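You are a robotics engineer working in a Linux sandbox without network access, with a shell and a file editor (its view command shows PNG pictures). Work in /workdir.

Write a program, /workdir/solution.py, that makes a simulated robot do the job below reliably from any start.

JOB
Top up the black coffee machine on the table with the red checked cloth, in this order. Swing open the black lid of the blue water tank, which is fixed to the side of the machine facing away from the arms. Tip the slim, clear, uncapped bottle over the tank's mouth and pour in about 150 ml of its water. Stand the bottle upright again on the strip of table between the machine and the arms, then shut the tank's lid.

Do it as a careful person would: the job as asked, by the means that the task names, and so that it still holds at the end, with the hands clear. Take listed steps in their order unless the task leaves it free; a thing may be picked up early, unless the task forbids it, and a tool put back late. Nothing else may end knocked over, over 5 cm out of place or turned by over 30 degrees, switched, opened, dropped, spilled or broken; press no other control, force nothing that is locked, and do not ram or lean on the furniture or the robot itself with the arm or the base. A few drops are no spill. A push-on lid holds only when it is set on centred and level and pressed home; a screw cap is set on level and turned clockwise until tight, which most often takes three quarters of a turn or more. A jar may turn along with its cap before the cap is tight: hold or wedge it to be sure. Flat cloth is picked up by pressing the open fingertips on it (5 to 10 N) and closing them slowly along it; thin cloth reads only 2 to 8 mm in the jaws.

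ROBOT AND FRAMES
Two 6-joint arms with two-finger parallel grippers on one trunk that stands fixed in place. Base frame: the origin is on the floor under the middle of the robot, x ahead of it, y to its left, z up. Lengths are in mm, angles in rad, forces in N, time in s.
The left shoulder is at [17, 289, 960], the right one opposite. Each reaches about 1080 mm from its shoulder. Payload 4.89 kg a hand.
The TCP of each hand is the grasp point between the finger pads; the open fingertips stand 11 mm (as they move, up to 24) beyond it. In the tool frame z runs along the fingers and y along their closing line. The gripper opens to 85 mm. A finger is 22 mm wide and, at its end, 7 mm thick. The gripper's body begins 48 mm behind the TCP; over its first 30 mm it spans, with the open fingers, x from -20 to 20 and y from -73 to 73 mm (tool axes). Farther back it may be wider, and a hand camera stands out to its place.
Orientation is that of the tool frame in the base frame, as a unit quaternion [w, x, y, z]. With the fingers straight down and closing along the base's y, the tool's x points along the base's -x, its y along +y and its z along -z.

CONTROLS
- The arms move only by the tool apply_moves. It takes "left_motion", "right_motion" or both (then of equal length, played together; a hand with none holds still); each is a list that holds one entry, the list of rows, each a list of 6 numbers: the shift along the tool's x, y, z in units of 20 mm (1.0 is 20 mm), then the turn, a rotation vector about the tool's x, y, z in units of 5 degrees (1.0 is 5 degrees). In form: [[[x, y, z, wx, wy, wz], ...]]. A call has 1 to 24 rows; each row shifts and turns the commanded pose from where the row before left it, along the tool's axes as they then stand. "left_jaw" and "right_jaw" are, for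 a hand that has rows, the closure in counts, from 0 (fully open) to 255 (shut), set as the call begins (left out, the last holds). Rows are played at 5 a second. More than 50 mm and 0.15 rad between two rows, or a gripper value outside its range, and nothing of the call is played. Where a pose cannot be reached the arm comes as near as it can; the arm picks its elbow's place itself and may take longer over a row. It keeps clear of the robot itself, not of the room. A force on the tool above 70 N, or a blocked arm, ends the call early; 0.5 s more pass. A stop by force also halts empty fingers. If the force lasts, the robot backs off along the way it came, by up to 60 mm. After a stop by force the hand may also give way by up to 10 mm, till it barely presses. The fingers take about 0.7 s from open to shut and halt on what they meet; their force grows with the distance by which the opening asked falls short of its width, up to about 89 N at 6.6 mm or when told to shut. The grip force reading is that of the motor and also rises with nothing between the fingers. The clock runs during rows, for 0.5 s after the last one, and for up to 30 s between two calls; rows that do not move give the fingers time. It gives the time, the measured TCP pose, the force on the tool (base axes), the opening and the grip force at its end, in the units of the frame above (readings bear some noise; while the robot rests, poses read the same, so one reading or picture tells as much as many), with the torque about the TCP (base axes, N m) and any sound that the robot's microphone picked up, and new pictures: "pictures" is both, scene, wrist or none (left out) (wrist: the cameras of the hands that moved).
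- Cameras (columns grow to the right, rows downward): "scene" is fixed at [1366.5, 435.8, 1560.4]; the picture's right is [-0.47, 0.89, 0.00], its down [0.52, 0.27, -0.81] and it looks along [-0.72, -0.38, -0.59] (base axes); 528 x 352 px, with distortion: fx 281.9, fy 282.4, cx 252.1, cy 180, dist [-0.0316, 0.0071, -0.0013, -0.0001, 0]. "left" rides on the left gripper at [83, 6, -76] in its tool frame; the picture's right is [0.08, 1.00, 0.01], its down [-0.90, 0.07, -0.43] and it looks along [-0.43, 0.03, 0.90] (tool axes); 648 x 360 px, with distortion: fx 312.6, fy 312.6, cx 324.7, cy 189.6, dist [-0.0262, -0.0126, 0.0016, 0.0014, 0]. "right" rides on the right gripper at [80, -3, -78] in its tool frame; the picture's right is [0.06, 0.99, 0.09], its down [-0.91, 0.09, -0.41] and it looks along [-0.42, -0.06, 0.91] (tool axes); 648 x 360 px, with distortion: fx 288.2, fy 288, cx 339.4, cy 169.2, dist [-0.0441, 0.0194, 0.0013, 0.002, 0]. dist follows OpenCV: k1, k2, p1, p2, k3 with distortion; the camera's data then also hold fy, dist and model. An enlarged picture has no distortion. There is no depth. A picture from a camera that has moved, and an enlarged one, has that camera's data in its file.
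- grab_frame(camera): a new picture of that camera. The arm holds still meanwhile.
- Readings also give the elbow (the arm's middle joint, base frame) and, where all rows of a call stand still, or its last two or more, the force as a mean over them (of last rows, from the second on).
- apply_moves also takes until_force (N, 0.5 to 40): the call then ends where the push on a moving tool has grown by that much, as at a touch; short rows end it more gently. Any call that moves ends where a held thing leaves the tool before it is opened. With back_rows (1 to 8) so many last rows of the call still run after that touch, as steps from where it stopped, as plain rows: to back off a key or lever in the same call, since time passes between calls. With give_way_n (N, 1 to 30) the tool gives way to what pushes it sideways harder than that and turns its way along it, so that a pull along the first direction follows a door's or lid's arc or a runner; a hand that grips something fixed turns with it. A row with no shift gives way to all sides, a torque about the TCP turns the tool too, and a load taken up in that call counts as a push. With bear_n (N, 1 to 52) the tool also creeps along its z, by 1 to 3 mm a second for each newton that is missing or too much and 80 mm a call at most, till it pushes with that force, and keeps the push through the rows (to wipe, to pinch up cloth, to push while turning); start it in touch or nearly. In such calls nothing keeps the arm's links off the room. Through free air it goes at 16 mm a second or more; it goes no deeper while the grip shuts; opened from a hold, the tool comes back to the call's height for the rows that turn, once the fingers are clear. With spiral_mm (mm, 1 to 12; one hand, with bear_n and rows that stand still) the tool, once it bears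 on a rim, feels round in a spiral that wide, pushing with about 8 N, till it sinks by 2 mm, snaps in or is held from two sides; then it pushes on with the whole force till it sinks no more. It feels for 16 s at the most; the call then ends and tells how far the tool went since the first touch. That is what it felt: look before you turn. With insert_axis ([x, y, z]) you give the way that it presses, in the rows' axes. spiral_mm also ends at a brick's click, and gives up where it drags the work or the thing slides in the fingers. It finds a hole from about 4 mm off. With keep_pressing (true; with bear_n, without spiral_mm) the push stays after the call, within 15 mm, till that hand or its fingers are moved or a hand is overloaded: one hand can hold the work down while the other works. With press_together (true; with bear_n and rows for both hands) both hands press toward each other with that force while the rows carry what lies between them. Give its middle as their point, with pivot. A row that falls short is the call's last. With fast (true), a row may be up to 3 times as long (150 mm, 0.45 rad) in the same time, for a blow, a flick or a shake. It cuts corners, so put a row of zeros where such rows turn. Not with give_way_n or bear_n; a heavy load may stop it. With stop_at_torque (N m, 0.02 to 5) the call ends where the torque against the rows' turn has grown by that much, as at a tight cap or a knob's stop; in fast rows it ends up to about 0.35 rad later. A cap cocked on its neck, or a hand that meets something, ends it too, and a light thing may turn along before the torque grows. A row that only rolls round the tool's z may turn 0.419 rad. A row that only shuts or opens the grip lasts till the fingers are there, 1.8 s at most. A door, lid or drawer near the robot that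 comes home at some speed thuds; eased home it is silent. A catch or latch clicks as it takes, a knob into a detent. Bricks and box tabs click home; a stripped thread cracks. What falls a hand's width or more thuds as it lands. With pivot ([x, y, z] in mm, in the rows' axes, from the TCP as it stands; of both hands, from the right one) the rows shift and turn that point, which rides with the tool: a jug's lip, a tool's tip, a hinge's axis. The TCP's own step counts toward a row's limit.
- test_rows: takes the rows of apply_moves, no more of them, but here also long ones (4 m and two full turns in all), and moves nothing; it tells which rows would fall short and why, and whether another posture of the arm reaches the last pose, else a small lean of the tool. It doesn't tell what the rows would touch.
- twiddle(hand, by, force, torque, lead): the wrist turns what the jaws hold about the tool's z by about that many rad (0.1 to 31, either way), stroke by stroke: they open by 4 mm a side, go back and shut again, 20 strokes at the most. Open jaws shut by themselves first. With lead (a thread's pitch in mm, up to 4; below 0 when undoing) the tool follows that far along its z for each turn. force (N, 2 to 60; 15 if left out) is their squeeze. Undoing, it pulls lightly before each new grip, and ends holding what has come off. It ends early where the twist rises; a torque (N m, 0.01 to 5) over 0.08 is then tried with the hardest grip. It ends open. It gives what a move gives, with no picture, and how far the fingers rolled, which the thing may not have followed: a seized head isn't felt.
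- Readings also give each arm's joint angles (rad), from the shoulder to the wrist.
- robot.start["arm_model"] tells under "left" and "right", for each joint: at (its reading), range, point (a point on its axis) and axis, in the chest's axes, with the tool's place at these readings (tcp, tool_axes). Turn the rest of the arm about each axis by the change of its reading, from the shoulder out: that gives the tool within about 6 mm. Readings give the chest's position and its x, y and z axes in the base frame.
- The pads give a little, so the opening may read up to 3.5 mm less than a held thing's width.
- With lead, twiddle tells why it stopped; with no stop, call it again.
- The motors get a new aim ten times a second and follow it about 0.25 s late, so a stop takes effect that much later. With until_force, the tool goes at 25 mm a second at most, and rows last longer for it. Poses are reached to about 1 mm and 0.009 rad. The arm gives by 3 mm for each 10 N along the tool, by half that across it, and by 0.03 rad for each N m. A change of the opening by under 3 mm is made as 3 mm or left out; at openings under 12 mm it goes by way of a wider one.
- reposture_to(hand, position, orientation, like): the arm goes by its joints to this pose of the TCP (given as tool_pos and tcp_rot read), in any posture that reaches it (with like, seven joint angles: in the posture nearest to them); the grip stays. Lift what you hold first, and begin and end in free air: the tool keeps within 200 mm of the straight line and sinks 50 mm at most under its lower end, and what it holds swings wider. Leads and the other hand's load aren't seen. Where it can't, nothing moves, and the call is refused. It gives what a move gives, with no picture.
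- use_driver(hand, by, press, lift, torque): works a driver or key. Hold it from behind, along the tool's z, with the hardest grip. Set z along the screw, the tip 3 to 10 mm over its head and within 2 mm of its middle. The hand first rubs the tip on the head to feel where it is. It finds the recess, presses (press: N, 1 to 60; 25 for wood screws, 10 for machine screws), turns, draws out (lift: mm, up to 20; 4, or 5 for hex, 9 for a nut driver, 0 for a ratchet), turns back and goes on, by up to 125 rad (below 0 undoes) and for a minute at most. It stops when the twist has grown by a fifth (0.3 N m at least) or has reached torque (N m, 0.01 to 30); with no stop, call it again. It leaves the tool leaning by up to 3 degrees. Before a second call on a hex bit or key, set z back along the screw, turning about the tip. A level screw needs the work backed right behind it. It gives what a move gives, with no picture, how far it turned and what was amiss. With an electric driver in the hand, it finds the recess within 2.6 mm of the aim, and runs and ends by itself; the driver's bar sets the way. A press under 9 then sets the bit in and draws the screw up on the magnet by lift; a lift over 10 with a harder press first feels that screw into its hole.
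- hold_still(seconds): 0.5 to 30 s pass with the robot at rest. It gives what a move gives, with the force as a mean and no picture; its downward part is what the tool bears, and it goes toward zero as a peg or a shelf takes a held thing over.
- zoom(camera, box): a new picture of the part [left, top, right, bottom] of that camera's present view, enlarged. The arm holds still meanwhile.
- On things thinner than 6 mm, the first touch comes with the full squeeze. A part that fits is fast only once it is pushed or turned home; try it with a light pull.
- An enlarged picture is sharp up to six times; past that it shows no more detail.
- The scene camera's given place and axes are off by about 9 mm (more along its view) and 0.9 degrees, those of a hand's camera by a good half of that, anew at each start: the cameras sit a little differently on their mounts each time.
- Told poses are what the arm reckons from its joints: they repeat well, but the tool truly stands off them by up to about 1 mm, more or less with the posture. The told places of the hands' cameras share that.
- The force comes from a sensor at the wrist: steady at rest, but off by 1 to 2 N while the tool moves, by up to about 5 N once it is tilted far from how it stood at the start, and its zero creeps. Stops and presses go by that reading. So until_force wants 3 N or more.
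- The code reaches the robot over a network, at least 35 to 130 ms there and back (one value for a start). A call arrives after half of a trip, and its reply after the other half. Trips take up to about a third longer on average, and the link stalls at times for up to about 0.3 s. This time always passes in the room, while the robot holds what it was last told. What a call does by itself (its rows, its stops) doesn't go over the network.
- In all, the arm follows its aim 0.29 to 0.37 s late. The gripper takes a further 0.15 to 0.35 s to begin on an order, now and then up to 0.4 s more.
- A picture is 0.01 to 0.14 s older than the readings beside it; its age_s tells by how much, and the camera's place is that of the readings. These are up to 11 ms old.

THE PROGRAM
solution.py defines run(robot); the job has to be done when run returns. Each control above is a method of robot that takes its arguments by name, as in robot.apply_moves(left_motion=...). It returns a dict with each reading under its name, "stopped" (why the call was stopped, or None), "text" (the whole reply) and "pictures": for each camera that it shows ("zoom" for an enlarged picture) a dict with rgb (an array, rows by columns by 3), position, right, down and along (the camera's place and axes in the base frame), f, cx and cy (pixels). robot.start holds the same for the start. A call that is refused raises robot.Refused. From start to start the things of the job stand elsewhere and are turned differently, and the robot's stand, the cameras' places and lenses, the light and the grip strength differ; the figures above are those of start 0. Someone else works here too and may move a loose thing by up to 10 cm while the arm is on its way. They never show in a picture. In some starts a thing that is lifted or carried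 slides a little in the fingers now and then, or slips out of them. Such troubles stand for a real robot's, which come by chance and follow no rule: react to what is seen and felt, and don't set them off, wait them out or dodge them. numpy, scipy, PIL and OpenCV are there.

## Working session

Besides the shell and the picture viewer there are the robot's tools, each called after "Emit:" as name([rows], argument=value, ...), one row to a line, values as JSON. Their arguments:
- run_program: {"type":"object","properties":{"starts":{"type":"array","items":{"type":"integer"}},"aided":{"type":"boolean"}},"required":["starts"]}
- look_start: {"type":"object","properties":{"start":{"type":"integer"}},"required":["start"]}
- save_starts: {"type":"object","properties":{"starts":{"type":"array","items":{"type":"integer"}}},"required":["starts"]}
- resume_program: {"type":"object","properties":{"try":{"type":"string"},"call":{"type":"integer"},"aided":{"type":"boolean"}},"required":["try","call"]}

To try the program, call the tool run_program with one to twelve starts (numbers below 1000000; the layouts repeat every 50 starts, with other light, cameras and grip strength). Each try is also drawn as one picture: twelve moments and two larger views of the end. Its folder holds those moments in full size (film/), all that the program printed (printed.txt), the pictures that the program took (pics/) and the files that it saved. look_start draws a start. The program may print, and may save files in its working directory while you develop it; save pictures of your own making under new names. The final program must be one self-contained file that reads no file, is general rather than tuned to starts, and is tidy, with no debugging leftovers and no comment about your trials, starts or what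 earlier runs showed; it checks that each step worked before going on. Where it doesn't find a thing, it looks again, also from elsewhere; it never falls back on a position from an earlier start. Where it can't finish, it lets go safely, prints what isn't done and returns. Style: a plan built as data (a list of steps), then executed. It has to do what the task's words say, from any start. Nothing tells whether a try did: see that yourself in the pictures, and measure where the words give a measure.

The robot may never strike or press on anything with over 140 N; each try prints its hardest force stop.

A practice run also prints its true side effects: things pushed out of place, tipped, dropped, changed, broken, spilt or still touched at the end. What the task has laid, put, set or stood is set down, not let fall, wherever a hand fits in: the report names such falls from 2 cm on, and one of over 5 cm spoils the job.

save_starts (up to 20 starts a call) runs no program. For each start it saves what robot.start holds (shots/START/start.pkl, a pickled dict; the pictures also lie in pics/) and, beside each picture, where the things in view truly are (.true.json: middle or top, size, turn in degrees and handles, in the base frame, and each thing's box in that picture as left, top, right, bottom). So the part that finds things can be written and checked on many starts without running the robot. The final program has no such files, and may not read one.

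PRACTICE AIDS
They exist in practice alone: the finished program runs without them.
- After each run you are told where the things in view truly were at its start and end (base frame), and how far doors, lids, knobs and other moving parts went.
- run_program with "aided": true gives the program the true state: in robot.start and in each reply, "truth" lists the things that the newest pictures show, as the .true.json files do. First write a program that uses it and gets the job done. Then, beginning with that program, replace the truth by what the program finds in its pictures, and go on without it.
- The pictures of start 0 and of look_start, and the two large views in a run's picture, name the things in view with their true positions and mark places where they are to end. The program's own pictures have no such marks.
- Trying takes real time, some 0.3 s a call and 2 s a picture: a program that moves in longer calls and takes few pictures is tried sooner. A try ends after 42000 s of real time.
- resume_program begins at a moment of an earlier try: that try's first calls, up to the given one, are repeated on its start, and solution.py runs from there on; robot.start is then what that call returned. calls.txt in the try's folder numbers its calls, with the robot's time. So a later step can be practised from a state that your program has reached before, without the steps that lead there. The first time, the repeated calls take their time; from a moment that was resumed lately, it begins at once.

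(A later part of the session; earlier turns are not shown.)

View /workdir/pics/m_scene.png

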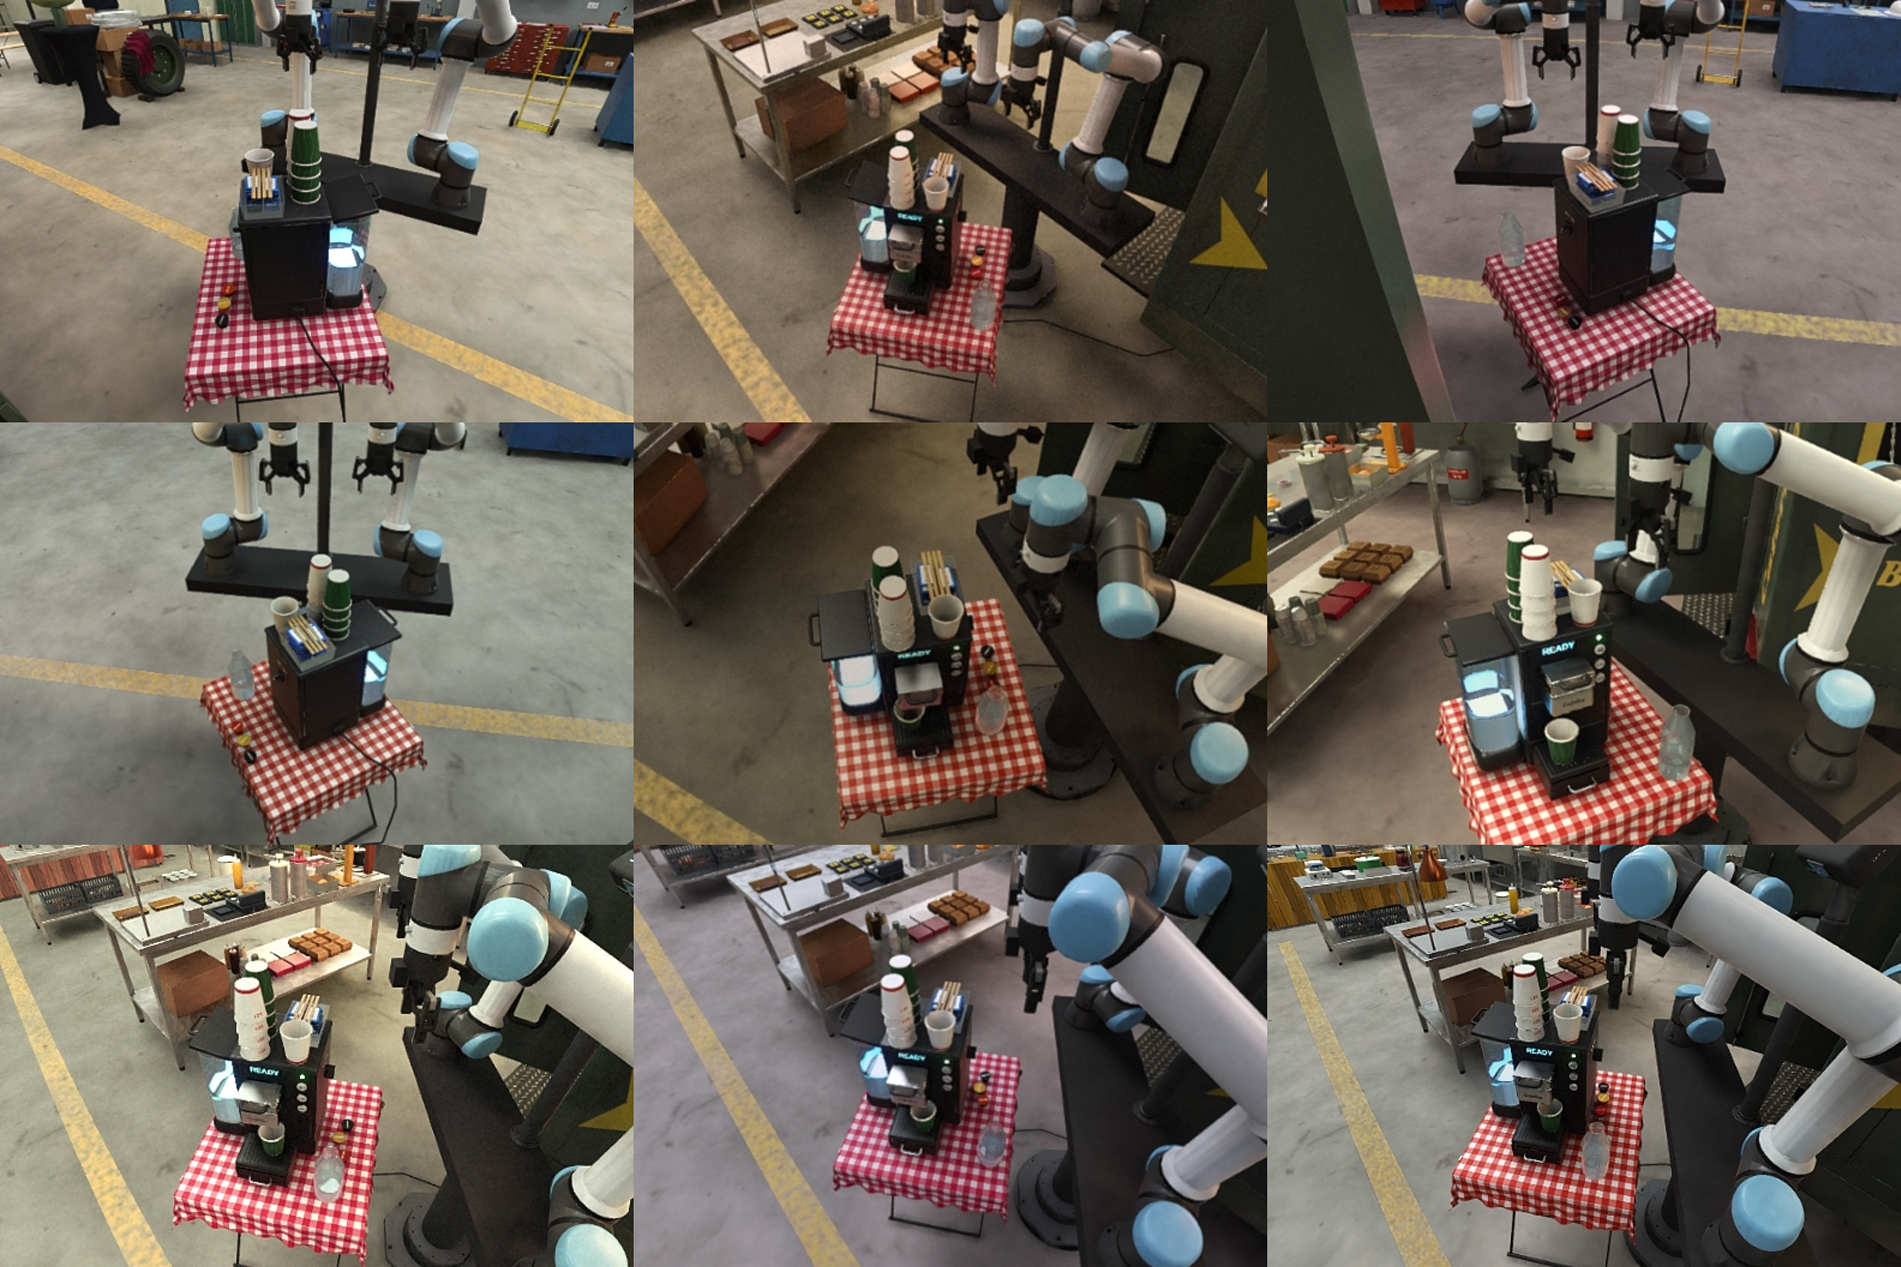

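View /workdir/pics/m_hand.png

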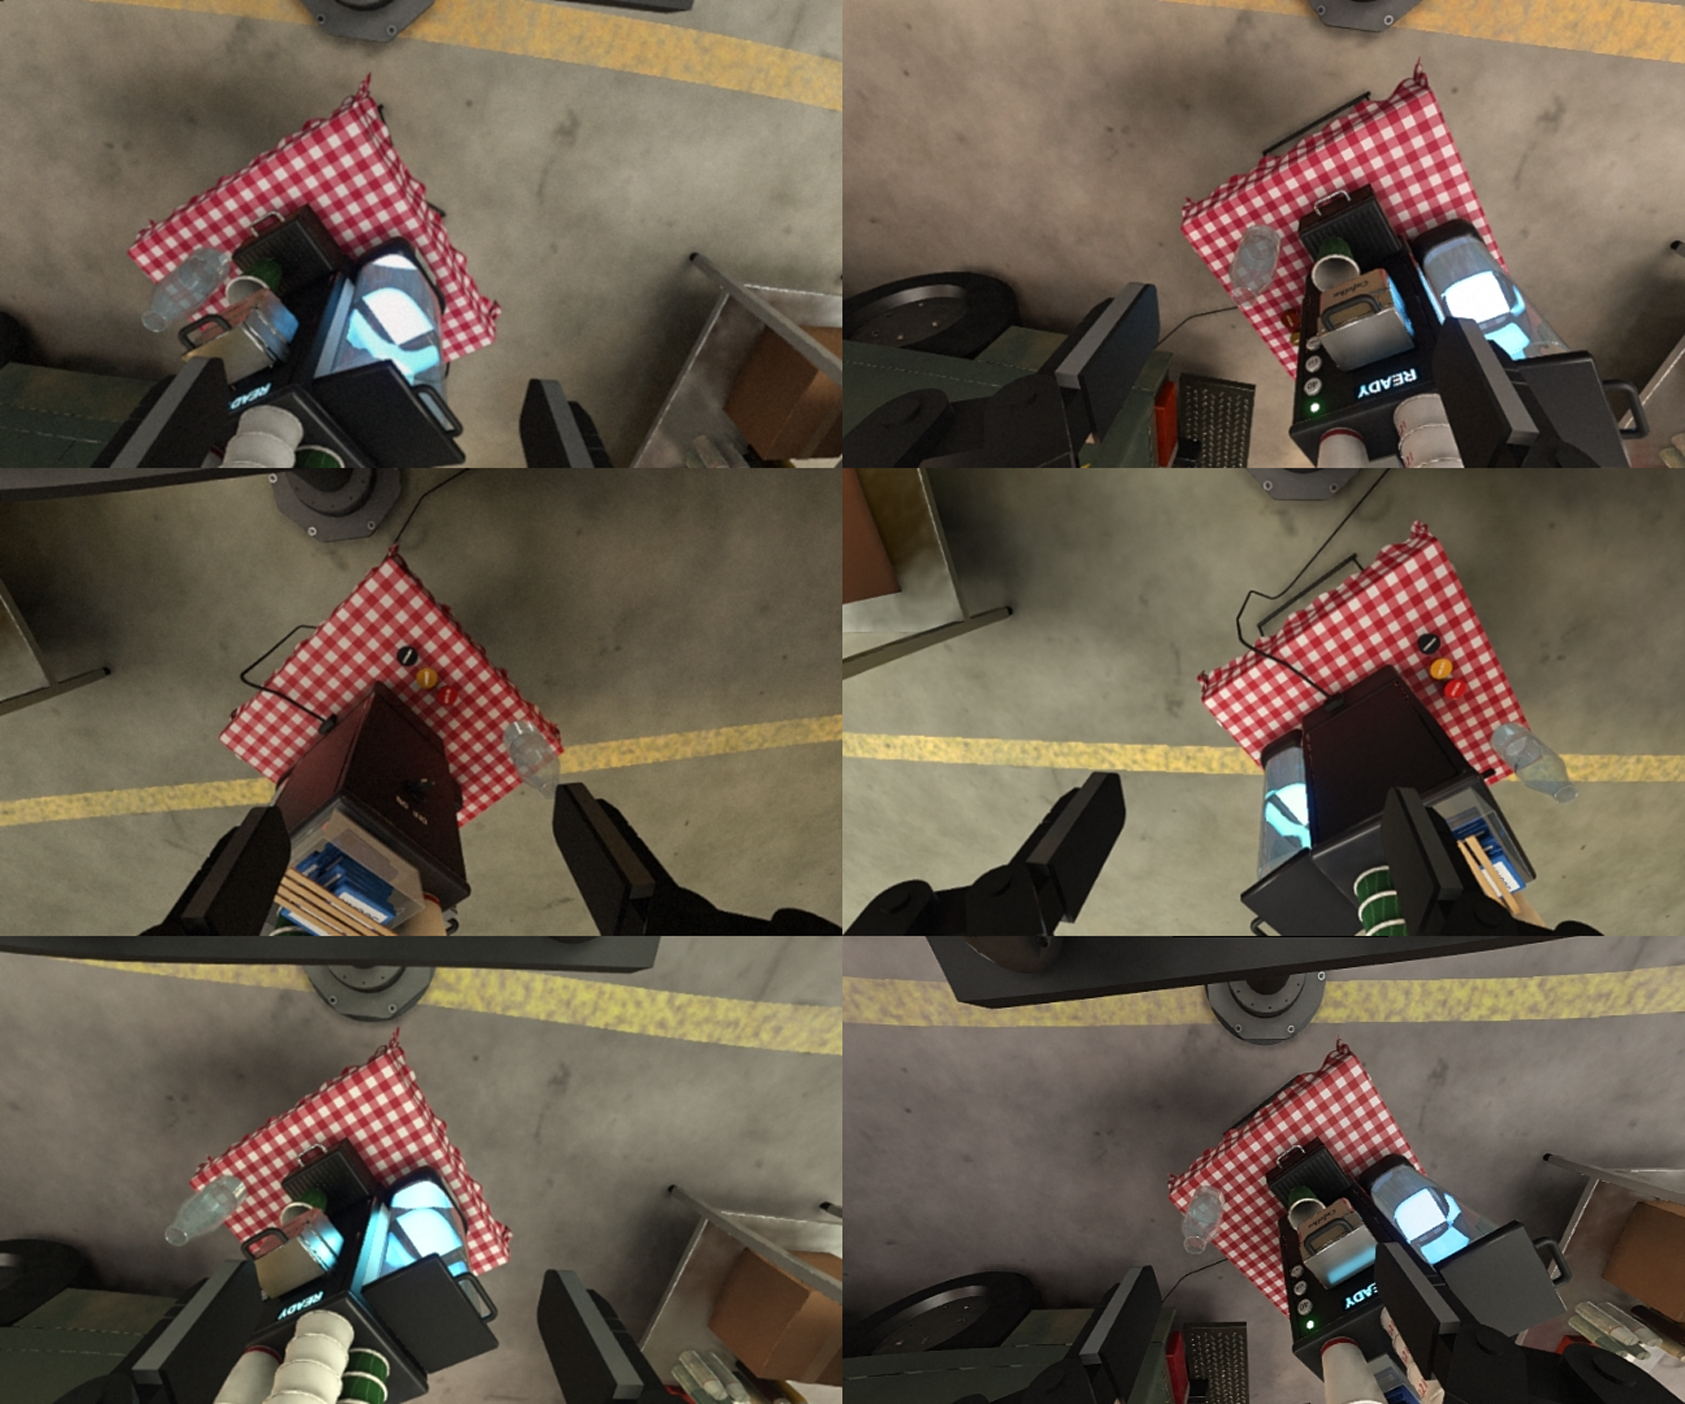

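```bash
cd /workdir && cat > dev/summ2.py <<'E'
import json,pickle,sys,glob
import numpy as np
np.set_printoptions(suppress=True,linewidth=200,precision=0)
def truth(s):
    T={}
    for c in ['scene','left','right']:
        for t in json.load(open(f'shots/{s}/pics/000_{c}.true.json'))['things']:
            L=T.setdefault(t['name'],[])
            if not any(u.get('centre',u.get('top'))==t.get('centre',t.get('top')) for u in L):L.append(t)
    return T
if __name__=='__main__':
  for s in range(30):
    T=truth(s)
    l=T['water tank lid'][0];tb=T['coffee table'][0]
    p=np.array(l['pivot']);yaw=np.arctan2(l['axis'][1],l['axis'][0])
    R=np.array([[np.cos(yaw),-np.sin(yaw),0],[np.sin(yaw),np.cos(yaw),0],[0,0,1]])
    m=lambda q:R.T@(np.array(q)-p)
    print(s,'yaw %.0f'%np.degrees(yaw),p,'now',l['now'],'handle',m(l['handles'][0]),'lidc',m(l['centre']),'tank',m(T['coffee machine water tank'][0]['centre']),'strip',m(tb['top']),'%.0f'%((tb['yaw']-np.degrees(yaw))%360),'bottle',m(T['soda bottle'][0]['centre']),'robot',m([0,0,0]))
    if s<6:
        for n in T:
            if n not in('water tank lid','coffee table','soda bottle','coffee machine water tank'):
                print('     ',n,[m(t['centre']).round().tolist() for t in T[n]][:10],T[n][0].get('size'))
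E
python3 dev/summ2.py
```

```text
0 yaw 34 [ 657.  123. 1070.] now 13.5 handle [ 29. 131.  25.] lidc [31. 59.  7.] tank [  31.   54. -144.] strip [  -4. -317. -347.] 180 bottle [-177. -257. -250.] robot [ -613.   265. -1070.]
      paper cup [[-41.0, -62.0, 167.0], [-41.0, -62.0, 133.0], [-41.0, -62.0, 99.0], [-41.0, -62.0, 64.0], [-40.0, -166.0, 64.0], [37.0, -56.0, 167.0], [37.0, -56.0, 133.0], [37.0, -56.0, 99.0], [37.0, -56.0, 64.0]] [71.0, 68.0, 85.0]
      capsule flap [[-126.0, -92.0, -38.0]] None
      small coffee button [[-78.0, -187.0, -37.0]] None
1 yaw -142 [ 773.   76. 1075.] now 14.6 handle [ 29. 130.  27.] lidc [32. 58.  8.] tank [  32.   53. -144.] strip [  -4. -317. -347.] 181 bottle [-170. -348. -250.] robot [  652.  -422. -1075.]
      wooden stirrer [[66.0, -183.0, 86.0], [65.0, -170.0, 86.0], [66.0, -158.0, 86.0], [65.0, -146.0, 86.0]] [140.0, 8.0, 2.0]
      sugar sachet [[59.0, -185.0, 81.0], [69.0, -184.0, 69.0], [62.0, -184.0, 75.0], [66.0, -184.0, 63.0], [63.0, -184.0, 58.0], [72.0, -185.0, 52.0], [77.0, -184.0, 46.0], [62.0, -184.0, 40.0]] [62.0, 36.0, 6.0]
2 yaw 32 [ 624.  159. 1058.] now -0.0 handle [ 30. 133.  -7.] lidc [32. 59. -7.] tank [  32.   53. -144.] strip [  -5. -316. -347.] 180 bottle [-218. -314. -250.] robot [ -614.   195. -1058.]
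      paper cup [[-40.0, -61.0, 167.0], [-40.0, -61.0, 133.0], [-40.0, -61.0, 98.0], [-40.0, -61.0, 64.0], [-40.0, -166.0, 64.0], [37.0, -56.0, 167.0], [37.0, -56.0, 133.0], [37.0, -56.0, 98.0], [37.0, -56.0, 64.0]] [71.0, 68.0, 85.0]
      capsule flap [[-127.0, -92.0, -38.0]] None
      small coffee button [[-78.0, -186.0, -37.0]] None
      large coffee button [[-78.0, -186.0, -77.0]] None
3 yaw 38 [ 633.  153. 1076.] now -0.0 handle [ 31. 133.  -7.] lidc [32. 58. -7.] tank [  32.   53. -145.] strip [  -6. -317. -348.] 179 bottle [-178. -278. -250.] robot [ -595.   266. -1076.]
      paper cup [[-40.0, -61.0, 167.0], [-40.0, -61.0, 132.0], [-40.0, -61.0, 98.0], [-40.0, -61.0, 63.0], [37.0, -57.0, 167.0], [-38.0, -173.0, 63.0], [37.0, -57.0, 132.0], [37.0, -57.0, 98.0], [37.0, -57.0, 63.0]] [71.0, 68.0, 85.0]
      capsule flap [[-127.0, -91.0, -38.0]] None
      small coffee button [[-78.0, -186.0, -37.0]] None
      sugar sachet [[57.0, -144.0, 75.0]] [62.0, 36.0, 6.0]
4 yaw -103 [ 650. -129. 1059.] now -0.0 handle [ 30. 134.  -7.] lidc [32. 59. -7.] tank [  33.   53. -144.] strip [  -5. -317. -347.] 180 bottle [-132. -277. -250.] robot [   24.  -662. -1059.]
      wooden stirrer [[65.0, -182.0, 86.0], [65.0, -170.0, 86.0], [65.0, -157.0, 86.0], [65.0, -146.0, 86.0]] [140.0, 8.0, 2.0]
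      paper cup [[-40.0, -167.0, 64.0]] [71.0, 68.0, 85.0]
      sugar sachet [[58.0, -184.0, 81.0], [61.0, -184.0, 75.0], [69.0, -184.0, 69.0], [65.0, -184.0, 63.0], [73.0, -144.0, 81.0], [63.0, -183.0, 58.0], [71.0, -184.0, 52.0]] [62.0, 36.0, 6.0]
5 yaw -99 [ 586.  -80. 1066.] now -0.0 handle [ 30. 134.  -7.] lidc [32. 59. -7.] tank [  32.   54. -145.] strip [  -5. -317. -348.] 180 bottle [-219. -323. -250.] robot [   15.  -591. -1066.]
      sugar sachet [[74.0, -143.0, 81.0], [69.0, -144.0, 69.0], [59.0, -184.0, 81.0], [59.0, -143.0, 75.0], [70.0, -183.0, 69.0], [61.0, -184.0, 75.0]] [62.0, 36.0, 6.0]
      wooden stirrer [[65.0, -145.0, 85.0], [66.0, -157.0, 85.0], [66.0, -170.0, 85.0], [66.0, -182.0, 85.0]] [140.0, 8.0, 2.0]
      paper cup [[38.0, -57.0, 167.0], [38.0, -57.0, 132.0]] [71.0, 68.0, 85.0]
6 yaw -104 [ 743. -132. 1073.] now 13.5 handle [ 30. 131.  24.] lidc [33. 58.  7.] tank [  32.   53. -144.] strip [  -6. -318. -347.] 179 bottle [-172. -279. -250.] robot [   58.  -752. -1073.]
7 yaw -95 [ 722.  -35. 1059.] now 15.1 handle [ 30. 130.  28.] lidc [32. 58.  8.] tank [  32.   53. -145.] strip [  -6. -317. -348.] 180 bottle [-158. -332. -250.] robot [   30.  -722. -1059.]
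8 yaw -96 [ 637.  -30. 1062.] now 8.8 handle [ 31. 132.  14.] lidc [33. 58.  2.] tank [  32.   53. -144.] strip [  -5. -317. -347.] 180 bottle [-180. -273. -250.] robot [   41.  -636. -1062.]
9 yaw 33 [ 684.  129. 1074.] now 12.0 handle [ 31. 132.  20.] lidc [33. 59.  5.] tank [  32.   53. -145.] strip [  -7. -316. -348.] 179 bottle [-119. -247. -251.] robot [ -645.   261. -1074.]
10 yaw -93 [ 650.   75. 1070.] now 10.1 handle [ 31. 132.  17.] lidc [33. 58.  4.] tank [  33.   53. -144.] strip [  -6. -317. -347.] 179 bottle [-116. -276. -250.] robot [  114.  -644. -1070.]
11 yaw -95 [ 713.  -39. 1067.] now 8.3 handle [ 30. 132.  12.] lidc [32. 58.  1.] tank [  32.   53. -145.] strip [  -7. -317. -348.] 180 bottle [-145. -287. -250.] robot [   25.  -714. -1067.]
12 yaw -91 [ 697.   16. 1069.] now -0.0 handle [ 30. 133.  -7.] lidc [32. 59. -7.] tank [  32.   53. -145.] strip [  -4. -317. -348.] 180 bottle [-146. -316. -250.] robot [   30.  -697. -1069.]
13 yaw -150 [ 799. -102. 1061.] now -0.0 handle [ 30. 133.  -7.] lidc [32. 59. -7.] tank [  32.   53. -145.] strip [  -5. -317. -348.] 180 bottle [-191. -337. -250.] robot [  639.  -490. -1061.]
14 yaw -3 [ 906.  177. 1071.] now 6.4 handle [ 30. 134.   8.] lidc [32. 59. -1.] tank [  32.   54. -145.] strip [  -6. -317. -348.] 180 bottle [-213. -346. -250.] robot [ -896.  -222. -1071.]
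15 yaw -92 [ 660.  -10. 1076.] now 7.9 handle [ 31. 132.  12.] lidc [32. 58.  1.] tank [  32.   52. -144.] strip [  -6. -318. -347.] 180 bottle [-217. -327. -250.] robot [   16.  -660. -1076.]
16 yaw -92 [ 686.  -56. 1075.] now 13.0 handle [ 31. 131.  23.] lidc [32. 58.  6.] tank [  32.   53. -144.] strip [  -5. -317. -347.] 180 bottle [-166. -276. -250.] robot [  -35.  -687. -1075.]
17 yaw -104 [ 714. -187. 1074.] now -0.0 handle [ 30. 133.  -7.] lidc [31. 59. -7.] tank [  32.   53. -144.] strip [  -4. -317. -347.] 180 bottle [-173. -265. -250.] robot [   -3.  -738. -1074.]
18 yaw -93 [ 673.   -1. 1061.] now -0.0 handle [ 31. 133.  -7.] lidc [33. 58. -7.] tank [  33.   53. -145.] strip [  -6. -317. -348.] 179 bottle [-101. -255. -250.] robot [   39.  -672. -1061.]
19 yaw -48 [ 775.   72. 1058.] now 14.5 handle [ 30. 131.  27.] lidc [32. 59.  8.] tank [  32.   53. -144.] strip [  -4. -316. -348.] 180 bottle [-218. -302. -250.] robot [ -467.  -623. -1058.]
20 yaw -3 [ 836.   70. 1064.] now 12.1 handle [ 30. 132.  21.] lidc [32. 59.  5.] tank [  32.   54. -145.] strip [  -4. -317. -348.] 180 bottle [-112. -275. -251.] robot [ -830.  -120. -1064.]
21 yaw -100 [ 693.  -56. 1071.] now 7.4 handle [ 31. 133.  10.] lidc [32. 59.  0.] tank [  32.   53. -145.] strip [  -6. -317. -348.] 179 bottle [-174. -270. -250.] robot [   70.  -692. -1071.]
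22 yaw -103 [ 640. -116. 1061.] now 15.3 handle [ 30. 130.  28.] lidc [32. 59.  9.] tank [  32.   54. -144.] strip [  -4. -316. -347.] 180 bottle [-168. -265. -250.] robot [   35.  -649. -1061.]
23 yaw -97 [ 630.    5. 1067.] now -0.0 handle [ 30. 133.  -7.] lidc [32. 59. -7.] tank [  31.   53. -144.] strip [  -5. -317. -347.] 180 bottle [-142. -294. -250.] robot [   87.  -624. -1067.]
24 yaw 31 [ 652.  104. 1071.] now -0.0 handle [ 30. 133.  -7.] lidc [32. 58. -7.] tank [  32.   53. -144.] strip [  -4. -317. -347.] 181 bottle [-201. -314. -250.] robot [ -610.   252. -1071.]
25 yaw -139 [ 643.  -65. 1066.] now 12.3 handle [ 30. 131.  22.] lidc [32. 58.  6.] tank [  32.   53. -144.] strip [  -5. -317. -347.] 180 bottle [-169. -279. -250.] robot [  440.  -474. -1066.]
26 yaw -97 [ 635.   21. 1076.] now 7.5 handle [ 30. 133.  10.] lidc [32. 59.  0.] tank [  32.   54. -145.] strip [  -4. -317. -348.] 180 bottle [-151. -260. -250.] robot [  103.  -627. -1076.]
27 yaw 31 [ 660.   78. 1072.] now 8.1 handle [ 30. 132.  12.] lidc [32. 59.  1.] tank [  32.   53. -144.] strip [  -7. -317. -347.] 180 bottle [-169. -306. -250.] robot [ -607.   270. -1072.]
28 yaw -5 [ 888.  129. 1075.] now -0.0 handle [ 30. 133.  -7.] lidc [32. 58. -7.] tank [  31.   53. -145.] strip [  -6. -317. -348.] 180 bottle [-138. -289. -250.] robot [ -873.  -208. -1075.]
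29 yaw -93 [ 703.   -9. 1059.] now 6.5 handle [ 29. 133.   8.] lidc [32. 58.  0.] tank [  32.   53. -144.] strip [  -4. -318. -347.] 180 bottle [-120. -253. -250.] robot [   33.  -702. -1059.]
```

```bash
cd /workdir && cat > dev/base.py <<'E'
import numpy as np, pickle, cv2, os
from scipy.spatial.transform import Rotation as Rot
np.set_printoptions(suppress=True,linewidth=200,precision=3)
def rx(a): c,s=np.cos(a),np.sin(a); return np.array([[1,0,0],[0,c,-s],[0,s,c]])
def ry(a): c,s=np.cos(a),np.sin(a); return np.array([[c,0,s],[0,1,0],[-s,0,c]])
def rz(a): c,s=np.cos(a),np.sin(a); return np.array([[c,-s,0],[s,c,0],[0,0,1]])
R0=np.diag([-1.,1,-1]); D=np.pi/180
SIDE={'left':1,'right':-1}
LO=np.array([-2.967,-1.658,0.035,-1.152,-2.967,-3.054]);HI=np.array([2.967,1.955,2.862,4.765,2.967,3.054])
def unit(v): v=np.asarray(v,float); return v/np.linalg.norm(v)
def fk(hand,q):
    s=SIDE[hand];B=rz(-s*q[0]);ph=q[1]+q[2]-q[3]
    R=B@ry(ph)@rx(s*(q[4]-np.pi/2))@rz(s*q[5])@R0
    p=np.array([60,420*s,960])+B@(ry(q[1])@[0,0,425]+ry(q[1]+q[2])@[0,0,392]+np.array([0,-134*s,0])+ry(ph)@[100,0,0])+242*R[:,2]
    return p,R
def ik(hand,p,R,flip):
    s=SIDE[hand];w=p-242*R[:,2]-np.array([60,420*s,960])
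    r=np.hypot(w[0],w[1])
    if r<135:return None
    b=np.arctan2(w[1],w[0])+s*np.arcsin(134/r)
    B=rz(b);w=B.T@w;M=B.T@R@R0
    z=M[:,2]  # ry(ph) rx(t) ez = (cos t sin ph, -sin t, cos t cos ph)
    ct=flip*np.hypot(z[0],z[2]);t=np.arctan2(-z[1],ct);ph=np.arctan2(z[0]*flip,z[2]*flip)
    N=(ry(ph)@rx(t)).T@M
    q5=s*np.arctan2(N[1,0],N[0,0]);q4=(s*t+np.pi/2+np.pi)%(2*np.pi)-np.pi
    x=w[0]-100*np.cos(ph);h=w[2]+100*np.sin(ph)
    c=(x*x+h*h-425**2-392**2)/(2*425*392)
    if abs(c)>1:return None
    q2=np.arccos(c);q1=np.arctan2(x,h)-np.arctan2(392*np.sin(q2),425+392*c)
    q3=(q1+q2-ph+1.335)%(2*np.pi)-1.335
    q=np.array([-s*b,q1,q2,q3,q4,q5])
    return q if np.all(q>LO)&np.all(q<HI) else None
def quat2R(q): return Rot.from_quat([q[1],q[2],q[3],q[0]]).as_matrix()
def R2quat(R): x,y,z,w=Rot.from_matrix(R).as_quat(); return [float(w),float(x),float(y),float(z)]
def frame(z,xhint):
    z=unit(z);x=unit(np.asarray(xhint,float)-z*np.dot(xhint,z));return np.column_stack([x,np.cross(z,x),z])
def machine(truth):
    T={t['name']:t for t in truth}
    l=T['water tank lid'];p=np.array(l['pivot']);
    yaw=np.arctan2(l['axis'][1],l['axis'][0])
    if 'coffee table' in T:
        d=np.array(T['coffee table']['top'])-p
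        yaw=np.arctan2(d[1],d[0])-np.arctan2(-317,-5.1)
    return p,rz(yaw),T
class Bot:
    def __init__(s,robot):
        s.r=robot;s.last=robot.start;s.cmd={h:s.pose(h) for h in SIDE};s.n=0
    def pose(s,h): return np.array(s.last[h+'_tool_pos']),quat2R(s.last[h+'_tcp_rot'])
    def q(s,h): return np.delete(np.array(s.last[h+'_joint angles']),2)
    def follow(s,h,poses,jaw=None,**kw):
        for i in range(0,len(poses),24):
            p,R=s.cmd[h];rows=[]
            for p1,R1 in poses[i:i+24]:
                rows.append([float(v) for v in np.r_[R.T@(p1-p)/20,Rot.from_matrix(R.T@R1).as_rotvec()/(5*D)]]);p,R=p1,R1
            a={h+'_motion':[rows]}
            if jaw is not None:a[h+'_jaw']=jaw
            s.last=s.r.apply_moves(**a,**kw);s.cmd[h]=(p,R)
            pm,Rm=s.pose(h);e=np.linalg.norm(pm-p);er=Rot.from_matrix(Rm.T@R).magnitude()
            if s.last['stopped'] or e>4 or er>0.03:
                print('STOP',s.last['stopped'],e,er,s.last['text']);s.cmd[h]=(pm,Rm)
                if s.last['stopped']:return s.last
        return s.last
    def line(s,h,p1,R1=None,v=40,w=0.12,**kw):
        p,R=s.cmd[h];p1=np.array(p1,float)
        if R1 is None:R1=R
        rv=Rot.from_matrix(R.T@R1).as_rotvec()
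        n=int(max(1,np.ceil(np.linalg.norm(p1-p)/v),np.ceil(np.linalg.norm(rv)/w)))
        return s.follow(h,[(p+(p1-p)*k/n,R@Rot.from_rotvec(rv*k/n).as_matrix()) for k in range(1,n+1)],**kw)
    def joint(s,h,q1,**kw):
        q=ik(h,*s.cmd[h],np.sign(s.q(h)[4]));n=1
        while True:
            P=[fk(h,q+(q1-q)*k/n) for k in range(n+1)]
            if all(np.linalg.norm(a[0]-b[0])<42 and Rot.from_matrix(a[1].T@b[1]).magnitude()<.13 for a,b in zip(P,P[1:])):break
            n+=1
        return s.follow(h,P[1:],**kw)
    def keep(s,name,r):
        pickle.dump(r,open(f'{s.n:03d}_{name}.pkl','wb'));s.n+=1
    def grab(s,cam):
        r=s.r.grab_frame(camera=cam);r['state']={k:v for k,v in s.last.items() if k!='pictures'};s.keep(cam,r);return r['pictures'][cam]
    def zoom(s,cam,box):
        r=s.r.zoom(camera=cam,box=[int(b) for b in box]);r['state']={k:v for k,v in s.last.items() if k!='pictures'};s.keep('zoom'+cam,r);return r['pictures']['zoom']
def project(c,P):
    P=np.atleast_2d(P)-c['position'];z=P@c['along'];x=P@c['right']/z;y=P@c['down']/z
    if c.get('dist') is not None:
        k1,k2,p1,p2,k3=c['dist'];r=x*x+y*y;g=1+k1*r+k2*r*r+k3*r**3
        x,y=x*g+2*p1*x*y+p2*(r+2*x*x),y*g+p1*(r+2*y*y)+2*p2*x*y
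    return np.c_[c['cx']+c['f']*x,c['cy']+c.get('fy',c['f'])*y]
def lookpose(cam,target,up):
    "tool pose with the camera at cam looking at target, tool x toward up"
    C=frame(np.array(target,float)-cam,up)
    R=C@ry(25*D)
    return np.array(cam)-R@[82,0,-77],R
E
python3 - <<'E'
import sys;sys.path.insert(0,'/workdir/dev')
from base import *
for s in (0,12):
  d=pickle.load(open(f'/workdir/shots/{s}/start.pkl','rb'))
  for h in SIDE:
    q=np.delete(d['arm_model'][h]['at'],2);p,R=fk(h,q);print(p,d[h+'_tool_pos'],R2quat(R),d[h+'_tcp_rot'],ik(h,p,R,1)-q,ik(h,p,R,-1))
    m=d['arm_model'][h]
    for k in range(3):
        q=LO+(HI-LO)*np.random.rand(6);q7=np.insert(q,2,0)
        p=np.array(m['tcp']);R=np.array(m['tool_axes']).T
        for j in range(6,-1,-1):
            if j==2:continue
            T=Rot.from_rotvec(unit(m['axis'][j])*(q7[j]-m['at'][j])).as_matrix();p=T@(p-m['point'][j])+m['point'][j];R=T@R
        p2,R2=fk(h,q);print('  ',p+[0,0,960]-p2,Rot.from_matrix(R.T@R2).magnitude())
print([pickle.load(open(f'/workdir/shots/{s}/start.pkl','rb'))['chest position'] for s in range(30)])
print([pickle.load(open(f'/workdir/shots/{s}/start.pkl','rb'))['arm_model']['left']['point'][0] for s in range(30)])
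for s in range(30):
  d=pickle.load(open(f'/workdir/shots/{s}/start.pkl','rb'))
  o=[]
  for h in SIDE:
    c=d['pictures'][h];R=quat2R(d[h+'_tcp_rot']);o+=[R.T@(c['position']-d[h+'_tool_pos']),R.T@c['along'],c['f'],c['rgb'].shape]
  print(*o,d['pictures']['scene']['f'],d['pictures']['scene']['rgb'].shape)
E
```

```text
[ 338.797  188.244 1347.98 ] [338.8, 188.2, 1348.0] [-0.00044415085409311257, -0.00025973345359674106, 0.9999996848062084, 0.0006046949940535184] [-0.001, 0.0, 1.0, 0.001] [ 0.  0. -0. -0.  0.  0.] [ 0.316  0.269  0.706  4.115 -1.572 -2.826]
   [ 0.054  0.155 -0.069] 0.0001116028285272924
   [ 0.025 -0.028  0.023] 0.00014067639391909803
   [-0.014  0.126  0.006] 9.979901303188246e-05
[ 373.354 -105.727 1310.315] [373.4, -105.6, 1310.2] [-7.455851997695554e-05, -0.0004350001408202305, 0.9999999017732473, -4.0858294021059284e-05] [0.0, -0.001, 1.0, 0.0] [ 0.  0. -0.  0.  0.  0.] [ 0.48   0.477  0.514  4.132 -1.571 -2.662]
   [-0.046 -0.019  0.001] 4.000875894749708e-05
   [ 0.034  0.088 -0.019] 0.00011364803076698853
   [ 0.014 -0.04   0.064] 5.945805699031053e-05
[ 344.735  178.518 1355.445] [344.7, 178.7, 1355.3] [0.0004236934718250049, -0.0007839287643997512, 0.9999985618515799, -0.0014429949086249675] [0.001, -0.001, 1.0, -0.002] [-0.  0. -0. -0. -0. -0.] [ 0.335  0.319  0.612  4.074 -1.568 -2.805]
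   [-0.01   0.089 -0.142] 9.975721336641313e-05
   [-0.058 -0.153  0.008] 0.00015465067135374727
   [ 0.058  0.093 -0.131] 0.00016020287525177684
[ 361.74  -140.564 1285.617] [361.7, -140.3, 1285.6] [0.0006448771559932273, -0.0006097336414336874, 0.99999953232792, -0.000384320545356458] [0.001, -0.001, 1.0, 0.0] [-0.  0. -0. -0.  0. -0.] [ 0.416  0.317  0.822  4.282 -1.572 -2.727]
   [-0.073  0.016  0.044] 0.0001419773893288441
   [ 0.027  0.072 -0.079] 0.00015109059693290859
   [0.076 0.011 0.015] 0.00017709302438102527
[[0.1, 0.1, 960.1], [0.1, 0.1, 960.0], [0.1, -0.1, 960.1], [-0.0, -0.1, 960.0], [0.0, -0.1, 960.0], [0.1, 0.1, 960.0], [-0.2, -0.0, 960.0], [0.1, 0.0, 960.0], [0.0, -0.2, 960.0], [0.3, -0.1, 959.9], [0.1, 0.0, 959.9], [-0.1, 0.2, 959.9], [0.1, -0.1, 960.0], [-0.0, 0.0, 960.0], [-0.1, 0.1, 959.9], [0.1, 0.1, 960.1], [-0.1, -0.0, 960.1], [0.1, 0.1, 960.1], [-0.1, 0.1, 959.9], [-0.1, -0.1, 960.1], [0.2, -0.0, 959.8], [-0.0, -0.1, 959.9], [-0.1, 0.0, 959.9], [-0.3, -0.2, 960.1], [-0.0, -0.1, 960.1], [0.2, -0.1, 960.1], [0.0, 0.1, 960.1], [-0.0, -0.0, 960.0], [-0.1, 0.1, 959.9], [-0.0, -0.2, 960.1]]
[[60.0, 420.0, 0.0], [60.0, 420.0, 0.0], [60.0, 420.0, 0.0], [60.0, 420.0, 0.0], [60.0, 420.0, 0.0], [60.0, 420.0, 0.0], [60.0, 420.0, 0.0], [60.0, 420.0, 0.0], [60.0, 420.0, 0.0], [60.0, 420.0, 0.0], [60.0, 420.0, 0.0], [60.0, 420.0, 0.0], [60.0, 420.0, 0.0], [60.0, 420.0, 0.0], [60.0, 420.0, 0.0], [60.0, 420.0, 0.0], [60.0, 420.0, 0.0], [60.0, 420.0, 0.0], [60.0, 420.0, 0.0], [60.0, 420.0, 0.0], [60.0, 420.0, 0.0], [60.0, 420.0, 0.0], [60.0, 420.0, 0.0], [60.0, 420.0, 0.0], [60.0, 420.0, 0.0], [60.0, 420.0, 0.0], [60.0, 420.0, 0.0], [60.0, 420.0, 0.0], [60.0, 420.0, 0.0], [60.0, 420.0, 0.0]]
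[ 81.152   4.052 -76.13 ] [-0.431  0.028  0.902] 312.6 (360, 648, 3) [ 78.007  -3.644 -77.8  ] [-0.421 -0.061  0.905] 288.2 (360, 648, 3) 281.9 (352, 528, 3)
[ 79.2   1.3 -75.7] [-0.36   0.001  0.933] 258.2 (360, 648, 3) [ 75.803   1.503 -77.297] [-0.443 -0.031  0.896] 281.3 (360, 648, 3) 449.2 (352, 528, 3)
[ 76.1   3.9 -80.7] [-0.377 -0.001  0.926] 268.1 (360, 648, 3) [ 81.4    0.14 -79.8 ] [-0.372 -0.02   0.928] 222.2 (360, 648, 3) 388.8 (352, 528, 3)
[ 74.069  -6.952 -77.552] [-0.373 -0.048  0.927] 258.0 (360, 648, 3) [ 74.699   0.349 -77.9  ] [-0.418  0.005  0.908] 257.0 (360, 648, 3) 383.9 (352, 528, 3)
[ 78.235   3.699 -78.664] [-0.38  -0.034  0.924] 262.6 (360, 648, 3) [ 79.3   0.9 -76.1] [-0.482 -0.049  0.875] 289.9 (360, 648, 3) 467.4 (352, 528, 3)
[ 78.8   3.2 -78.6] [-0.352  0.012  0.936] 226.4 (360, 648, 3) [ 78.294  -2.857 -76.1  ] [-0.503  0.004  0.864] 248.9 (360, 648, 3) 458.2 (352, 528, 3)
[ 77.893   3.812 -77.893] [-0.488  0.04   0.872] 242.1 (360, 648, 3) [ 74.598   1.249 -76.   ] [-0.43   0.017  0.903] 223.7 (360, 648, 3) 309.2 (352, 528, 3)
[ 83.9    -1.46  -79.997] [-0.381  0.024  0.924] 239.3 (360, 648, 3) [ 75.71    4.949 -80.3  ] [-0.385 -0.055  0.921] 278.6 (360, 648, 3) 291.8 (352, 528, 3)
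[ 82.1  -1.  -79.5] [-0.437 -0.018  0.899] 251.1 (360, 648, 3) [ 78.846  -2.2   -77.058] [-0.366  0.016  0.93 ] 284.7 (360, 648, 3) 277.8 (352, 528, 3)
[ 82.1  -8.4 -78.9] [-0.461 -0.052  0.886] 281.4 (360, 648, 3) [ 78.296  -2.257 -76.1  ] [-0.502 -0.     0.865] 286.7 (360, 648, 3) 268.2 (352, 528, 3)
[ 81.862  -4.1   -80.936] [-0.459 -0.054  0.887] 229.0 (360, 648, 3) [ 76.05   -1.6   -75.042] [-0.507  0.036  0.861] 224.1 (360, 648, 3) 458.2 (352, 528, 3)
[ 81.9   1.5 -76.6] [-0.439 -0.022  0.898] 248.3 (360, 648, 3) [ 72.1  -3.3 -74.9] [-0.466  0.067  0.882] 283.0 (360, 648, 3) 449.2 (352, 528, 3)
[ 84.551  -7.357 -81.64 ] [-0.428  0.003  0.904] 219.9 (360, 648, 3) [ 80.233   4.761 -78.861] [-0.425  0.013  0.905] 280.9 (360, 648, 3) 371.2 (352, 528, 3)
[ 78.   -8.2 -77.2] [-0.484 -0.043  0.874] 267.1 (360, 648, 3) [ 81.2    -2.646 -77.105] [-0.433 -0.007  0.901] 252.2 (360, 648, 3) 273.0 (352, 528, 3)
[ 78.736  -1.7   -81.858] [-0.437 -0.067  0.897] 274.0 (360, 648, 3) [ 77.808  -4.044 -74.3  ] [-0.432 -0.043  0.901] 248.3 (360, 648, 3) 286.7 (352, 528, 3)
[ 78.46   -4.9   -79.743] [-0.362  0.048  0.931] 281.7 (360, 648, 3) [ 77.106  -3.046 -75.4  ] [-0.442 -0.042  0.896] 312.7 (360, 648, 3) 339.7 (352, 528, 3)
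[ 79.7  -8.  -81.1] [-0.354 -0.003  0.935] 246.2 (360, 648, 3) [ 81.653  -2.5   -76.337] [-0.39  -0.033  0.92 ] 234.3 (360, 648, 3) 324.4 (352, 528, 3)
[ 73.351  -6.1   -75.653] [-0.406  0.006  0.914] 251.5 (360, 648, 3) [ 81.041  -5.7   -79.462] [-0.378  0.058  0.924] 241.8 (360, 648, 3) 449.2 (352, 528, 3)
[ 77.9  -8.3 -80.1] [-0.475 -0.031  0.879] 287.0 (360, 648, 3) [ 79.837   5.36  -73.84 ] [-0.36  -0.001  0.933] 280.8 (360, 648, 3) 343.9 (352, 528, 3)
[ 74.8  -2.5 -78.3] [-0.462  0.059  0.885] 226.8 (360, 648, 3) [ 79.792  -4.06  -72.7  ] [-0.429 -0.015  0.903] 255.3 (360, 648, 3) 314.6 (352, 528, 3)
[ 82.   -7.9 -75.8] [-0.405 -0.042  0.913] 258.8 (360, 648, 3) [ 78.246   2.4   -76.857] [-0.466 -0.068  0.882] 275.3 (360, 648, 3) 350.7 (352, 528, 3)
[ 78.439   3.3   -80.457] [-0.474  0.045  0.879] 275.6 (360, 648, 3) [ 77.441  -0.397 -79.056] [-0.379 -0.037  0.925] 271.7 (360, 648, 3) 321.5 (352, 528, 3)
[ 81.2  -5.3 -75.9] [-0.429 -0.033  0.903] 239.0 (360, 648, 3) [ 80.7   3.5 -78.8] [-0.399 -0.034  0.916] 265.1 (360, 648, 3) 462.8 (352, 528, 3)
[ 78.9   2.3 -79.2] [-0.503 -0.073  0.861] 254.7 (360, 648, 3) [ 73.1   0.1 -74.9] [-0.502 -0.064  0.862] 268.1 (360, 648, 3) 375.2 (352, 528, 3)
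[ 80.94   -4.5   -79.862] [-0.414 -0.009  0.91 ] 266.2 (360, 648, 3) [ 83.2  -4.  -79.1] [-0.372  0.056  0.926] 268.9 (360, 648, 3) 283.2 (352, 528, 3)
[ 80.312  -6.039 -81.   ] [-0.423 -0.004  0.906] 267.0 (360, 648, 3) [ 74.763   2.451 -78.651] [-0.397  0.006  0.918] 270.0 (360, 648, 3) 314.9 (352, 528, 3)
[ 75.886  -6.852 -78.6  ] [-0.434 -0.068  0.898] 235.3 (360, 648, 3) [ 80.145  -0.54  -77.96 ] [-0.484  0.04   0.874] 259.3 (360, 648, 3) 426.7 (352, 528, 3)
[ 76.7    -5.749 -75.612] [-0.46  -0.012  0.888] 250.4 (360, 648, 3) [ 78.8    -0.116 -79.1  ] [-0.437  0.067  0.897] 262.8 (360, 648, 3) 377.5 (352, 528, 3)
[ 80.9     0.062 -75.6  ] [-0.464 -0.005  0.886] 239.5 (360, 648, 3) [ 80.344  -1.544 -77.864] [-0.46  -0.027  0.888] 272.9 (360, 648, 3) 282.5 (352, 528, 3)
[ 79.534   1.318 -80.759] [-0.48   0.021  0.877] 231.7 (360, 648, 3) [ 77.2   4.1 -75.5] [-0.504  0.011  0.863] 312.8 (360, 648, 3) 330.3 (352, 528, 3)
```

```bash
cd /workdir && cat > dev/e1.py <<'E'
def run(robot):
    b=Bot(robot);P,M,T=machine(robot.start['truth'])
    print(os.getcwd())
    W=lambda *v:P+M@np.array(v,float)
    bt=np.array(T['soda bottle']['centre'])
    def zo(cam,c,pt,half):
        u=project(c,pt)[0];h,w=c['rgb'].shape[:2]
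        return b.zoom(cam,[max(0,u[0]-half),max(0,u[1]-half),min(w,u[0]+half),min(h,u[1]+half)])
    sc=robot.start['pictures']['scene']
    z=zo('scene',sc,W(30,60,0),45);print({k:(v if k!='rgb' else v.shape) for k,v in z.items()})
    zo('scene',sc,b.cmd['left'][0]+[0,0,60],45)
    views=[('left',W(-200,230,260),W(20,50,0)),('left',W(30,330,200),W(20,50,0)),('left',W(-220,200,60),W(20,90,-10)),('right',W(-330,-400,120),bt),('right',W(-380,-450,-100),bt)]
    for h,cam,tg in views:
        best=None
        for up in ([0,0,-1],[0,0,1],np.cross(tg-cam,[0,0,1]),-np.cross(tg-cam,[0,0,1])):
            q=ik(h,*lookpose(cam,tg,up),1)
            if q is not None and (best is None or np.abs(q-b.q(h)).sum()<np.abs(best-b.q(h)).sum()):best=q
        print(h,best)
        if best is None:continue
        r=b.joint(h,best);print(r['text'])
        c=b.grab(h);zo(h,c,tg,120)
        b.grab('scene')
    print(robot.hold_still(seconds=2))
E
cat dev/base.py dev/e1.py > solution.py
```

```text
(no output)
```

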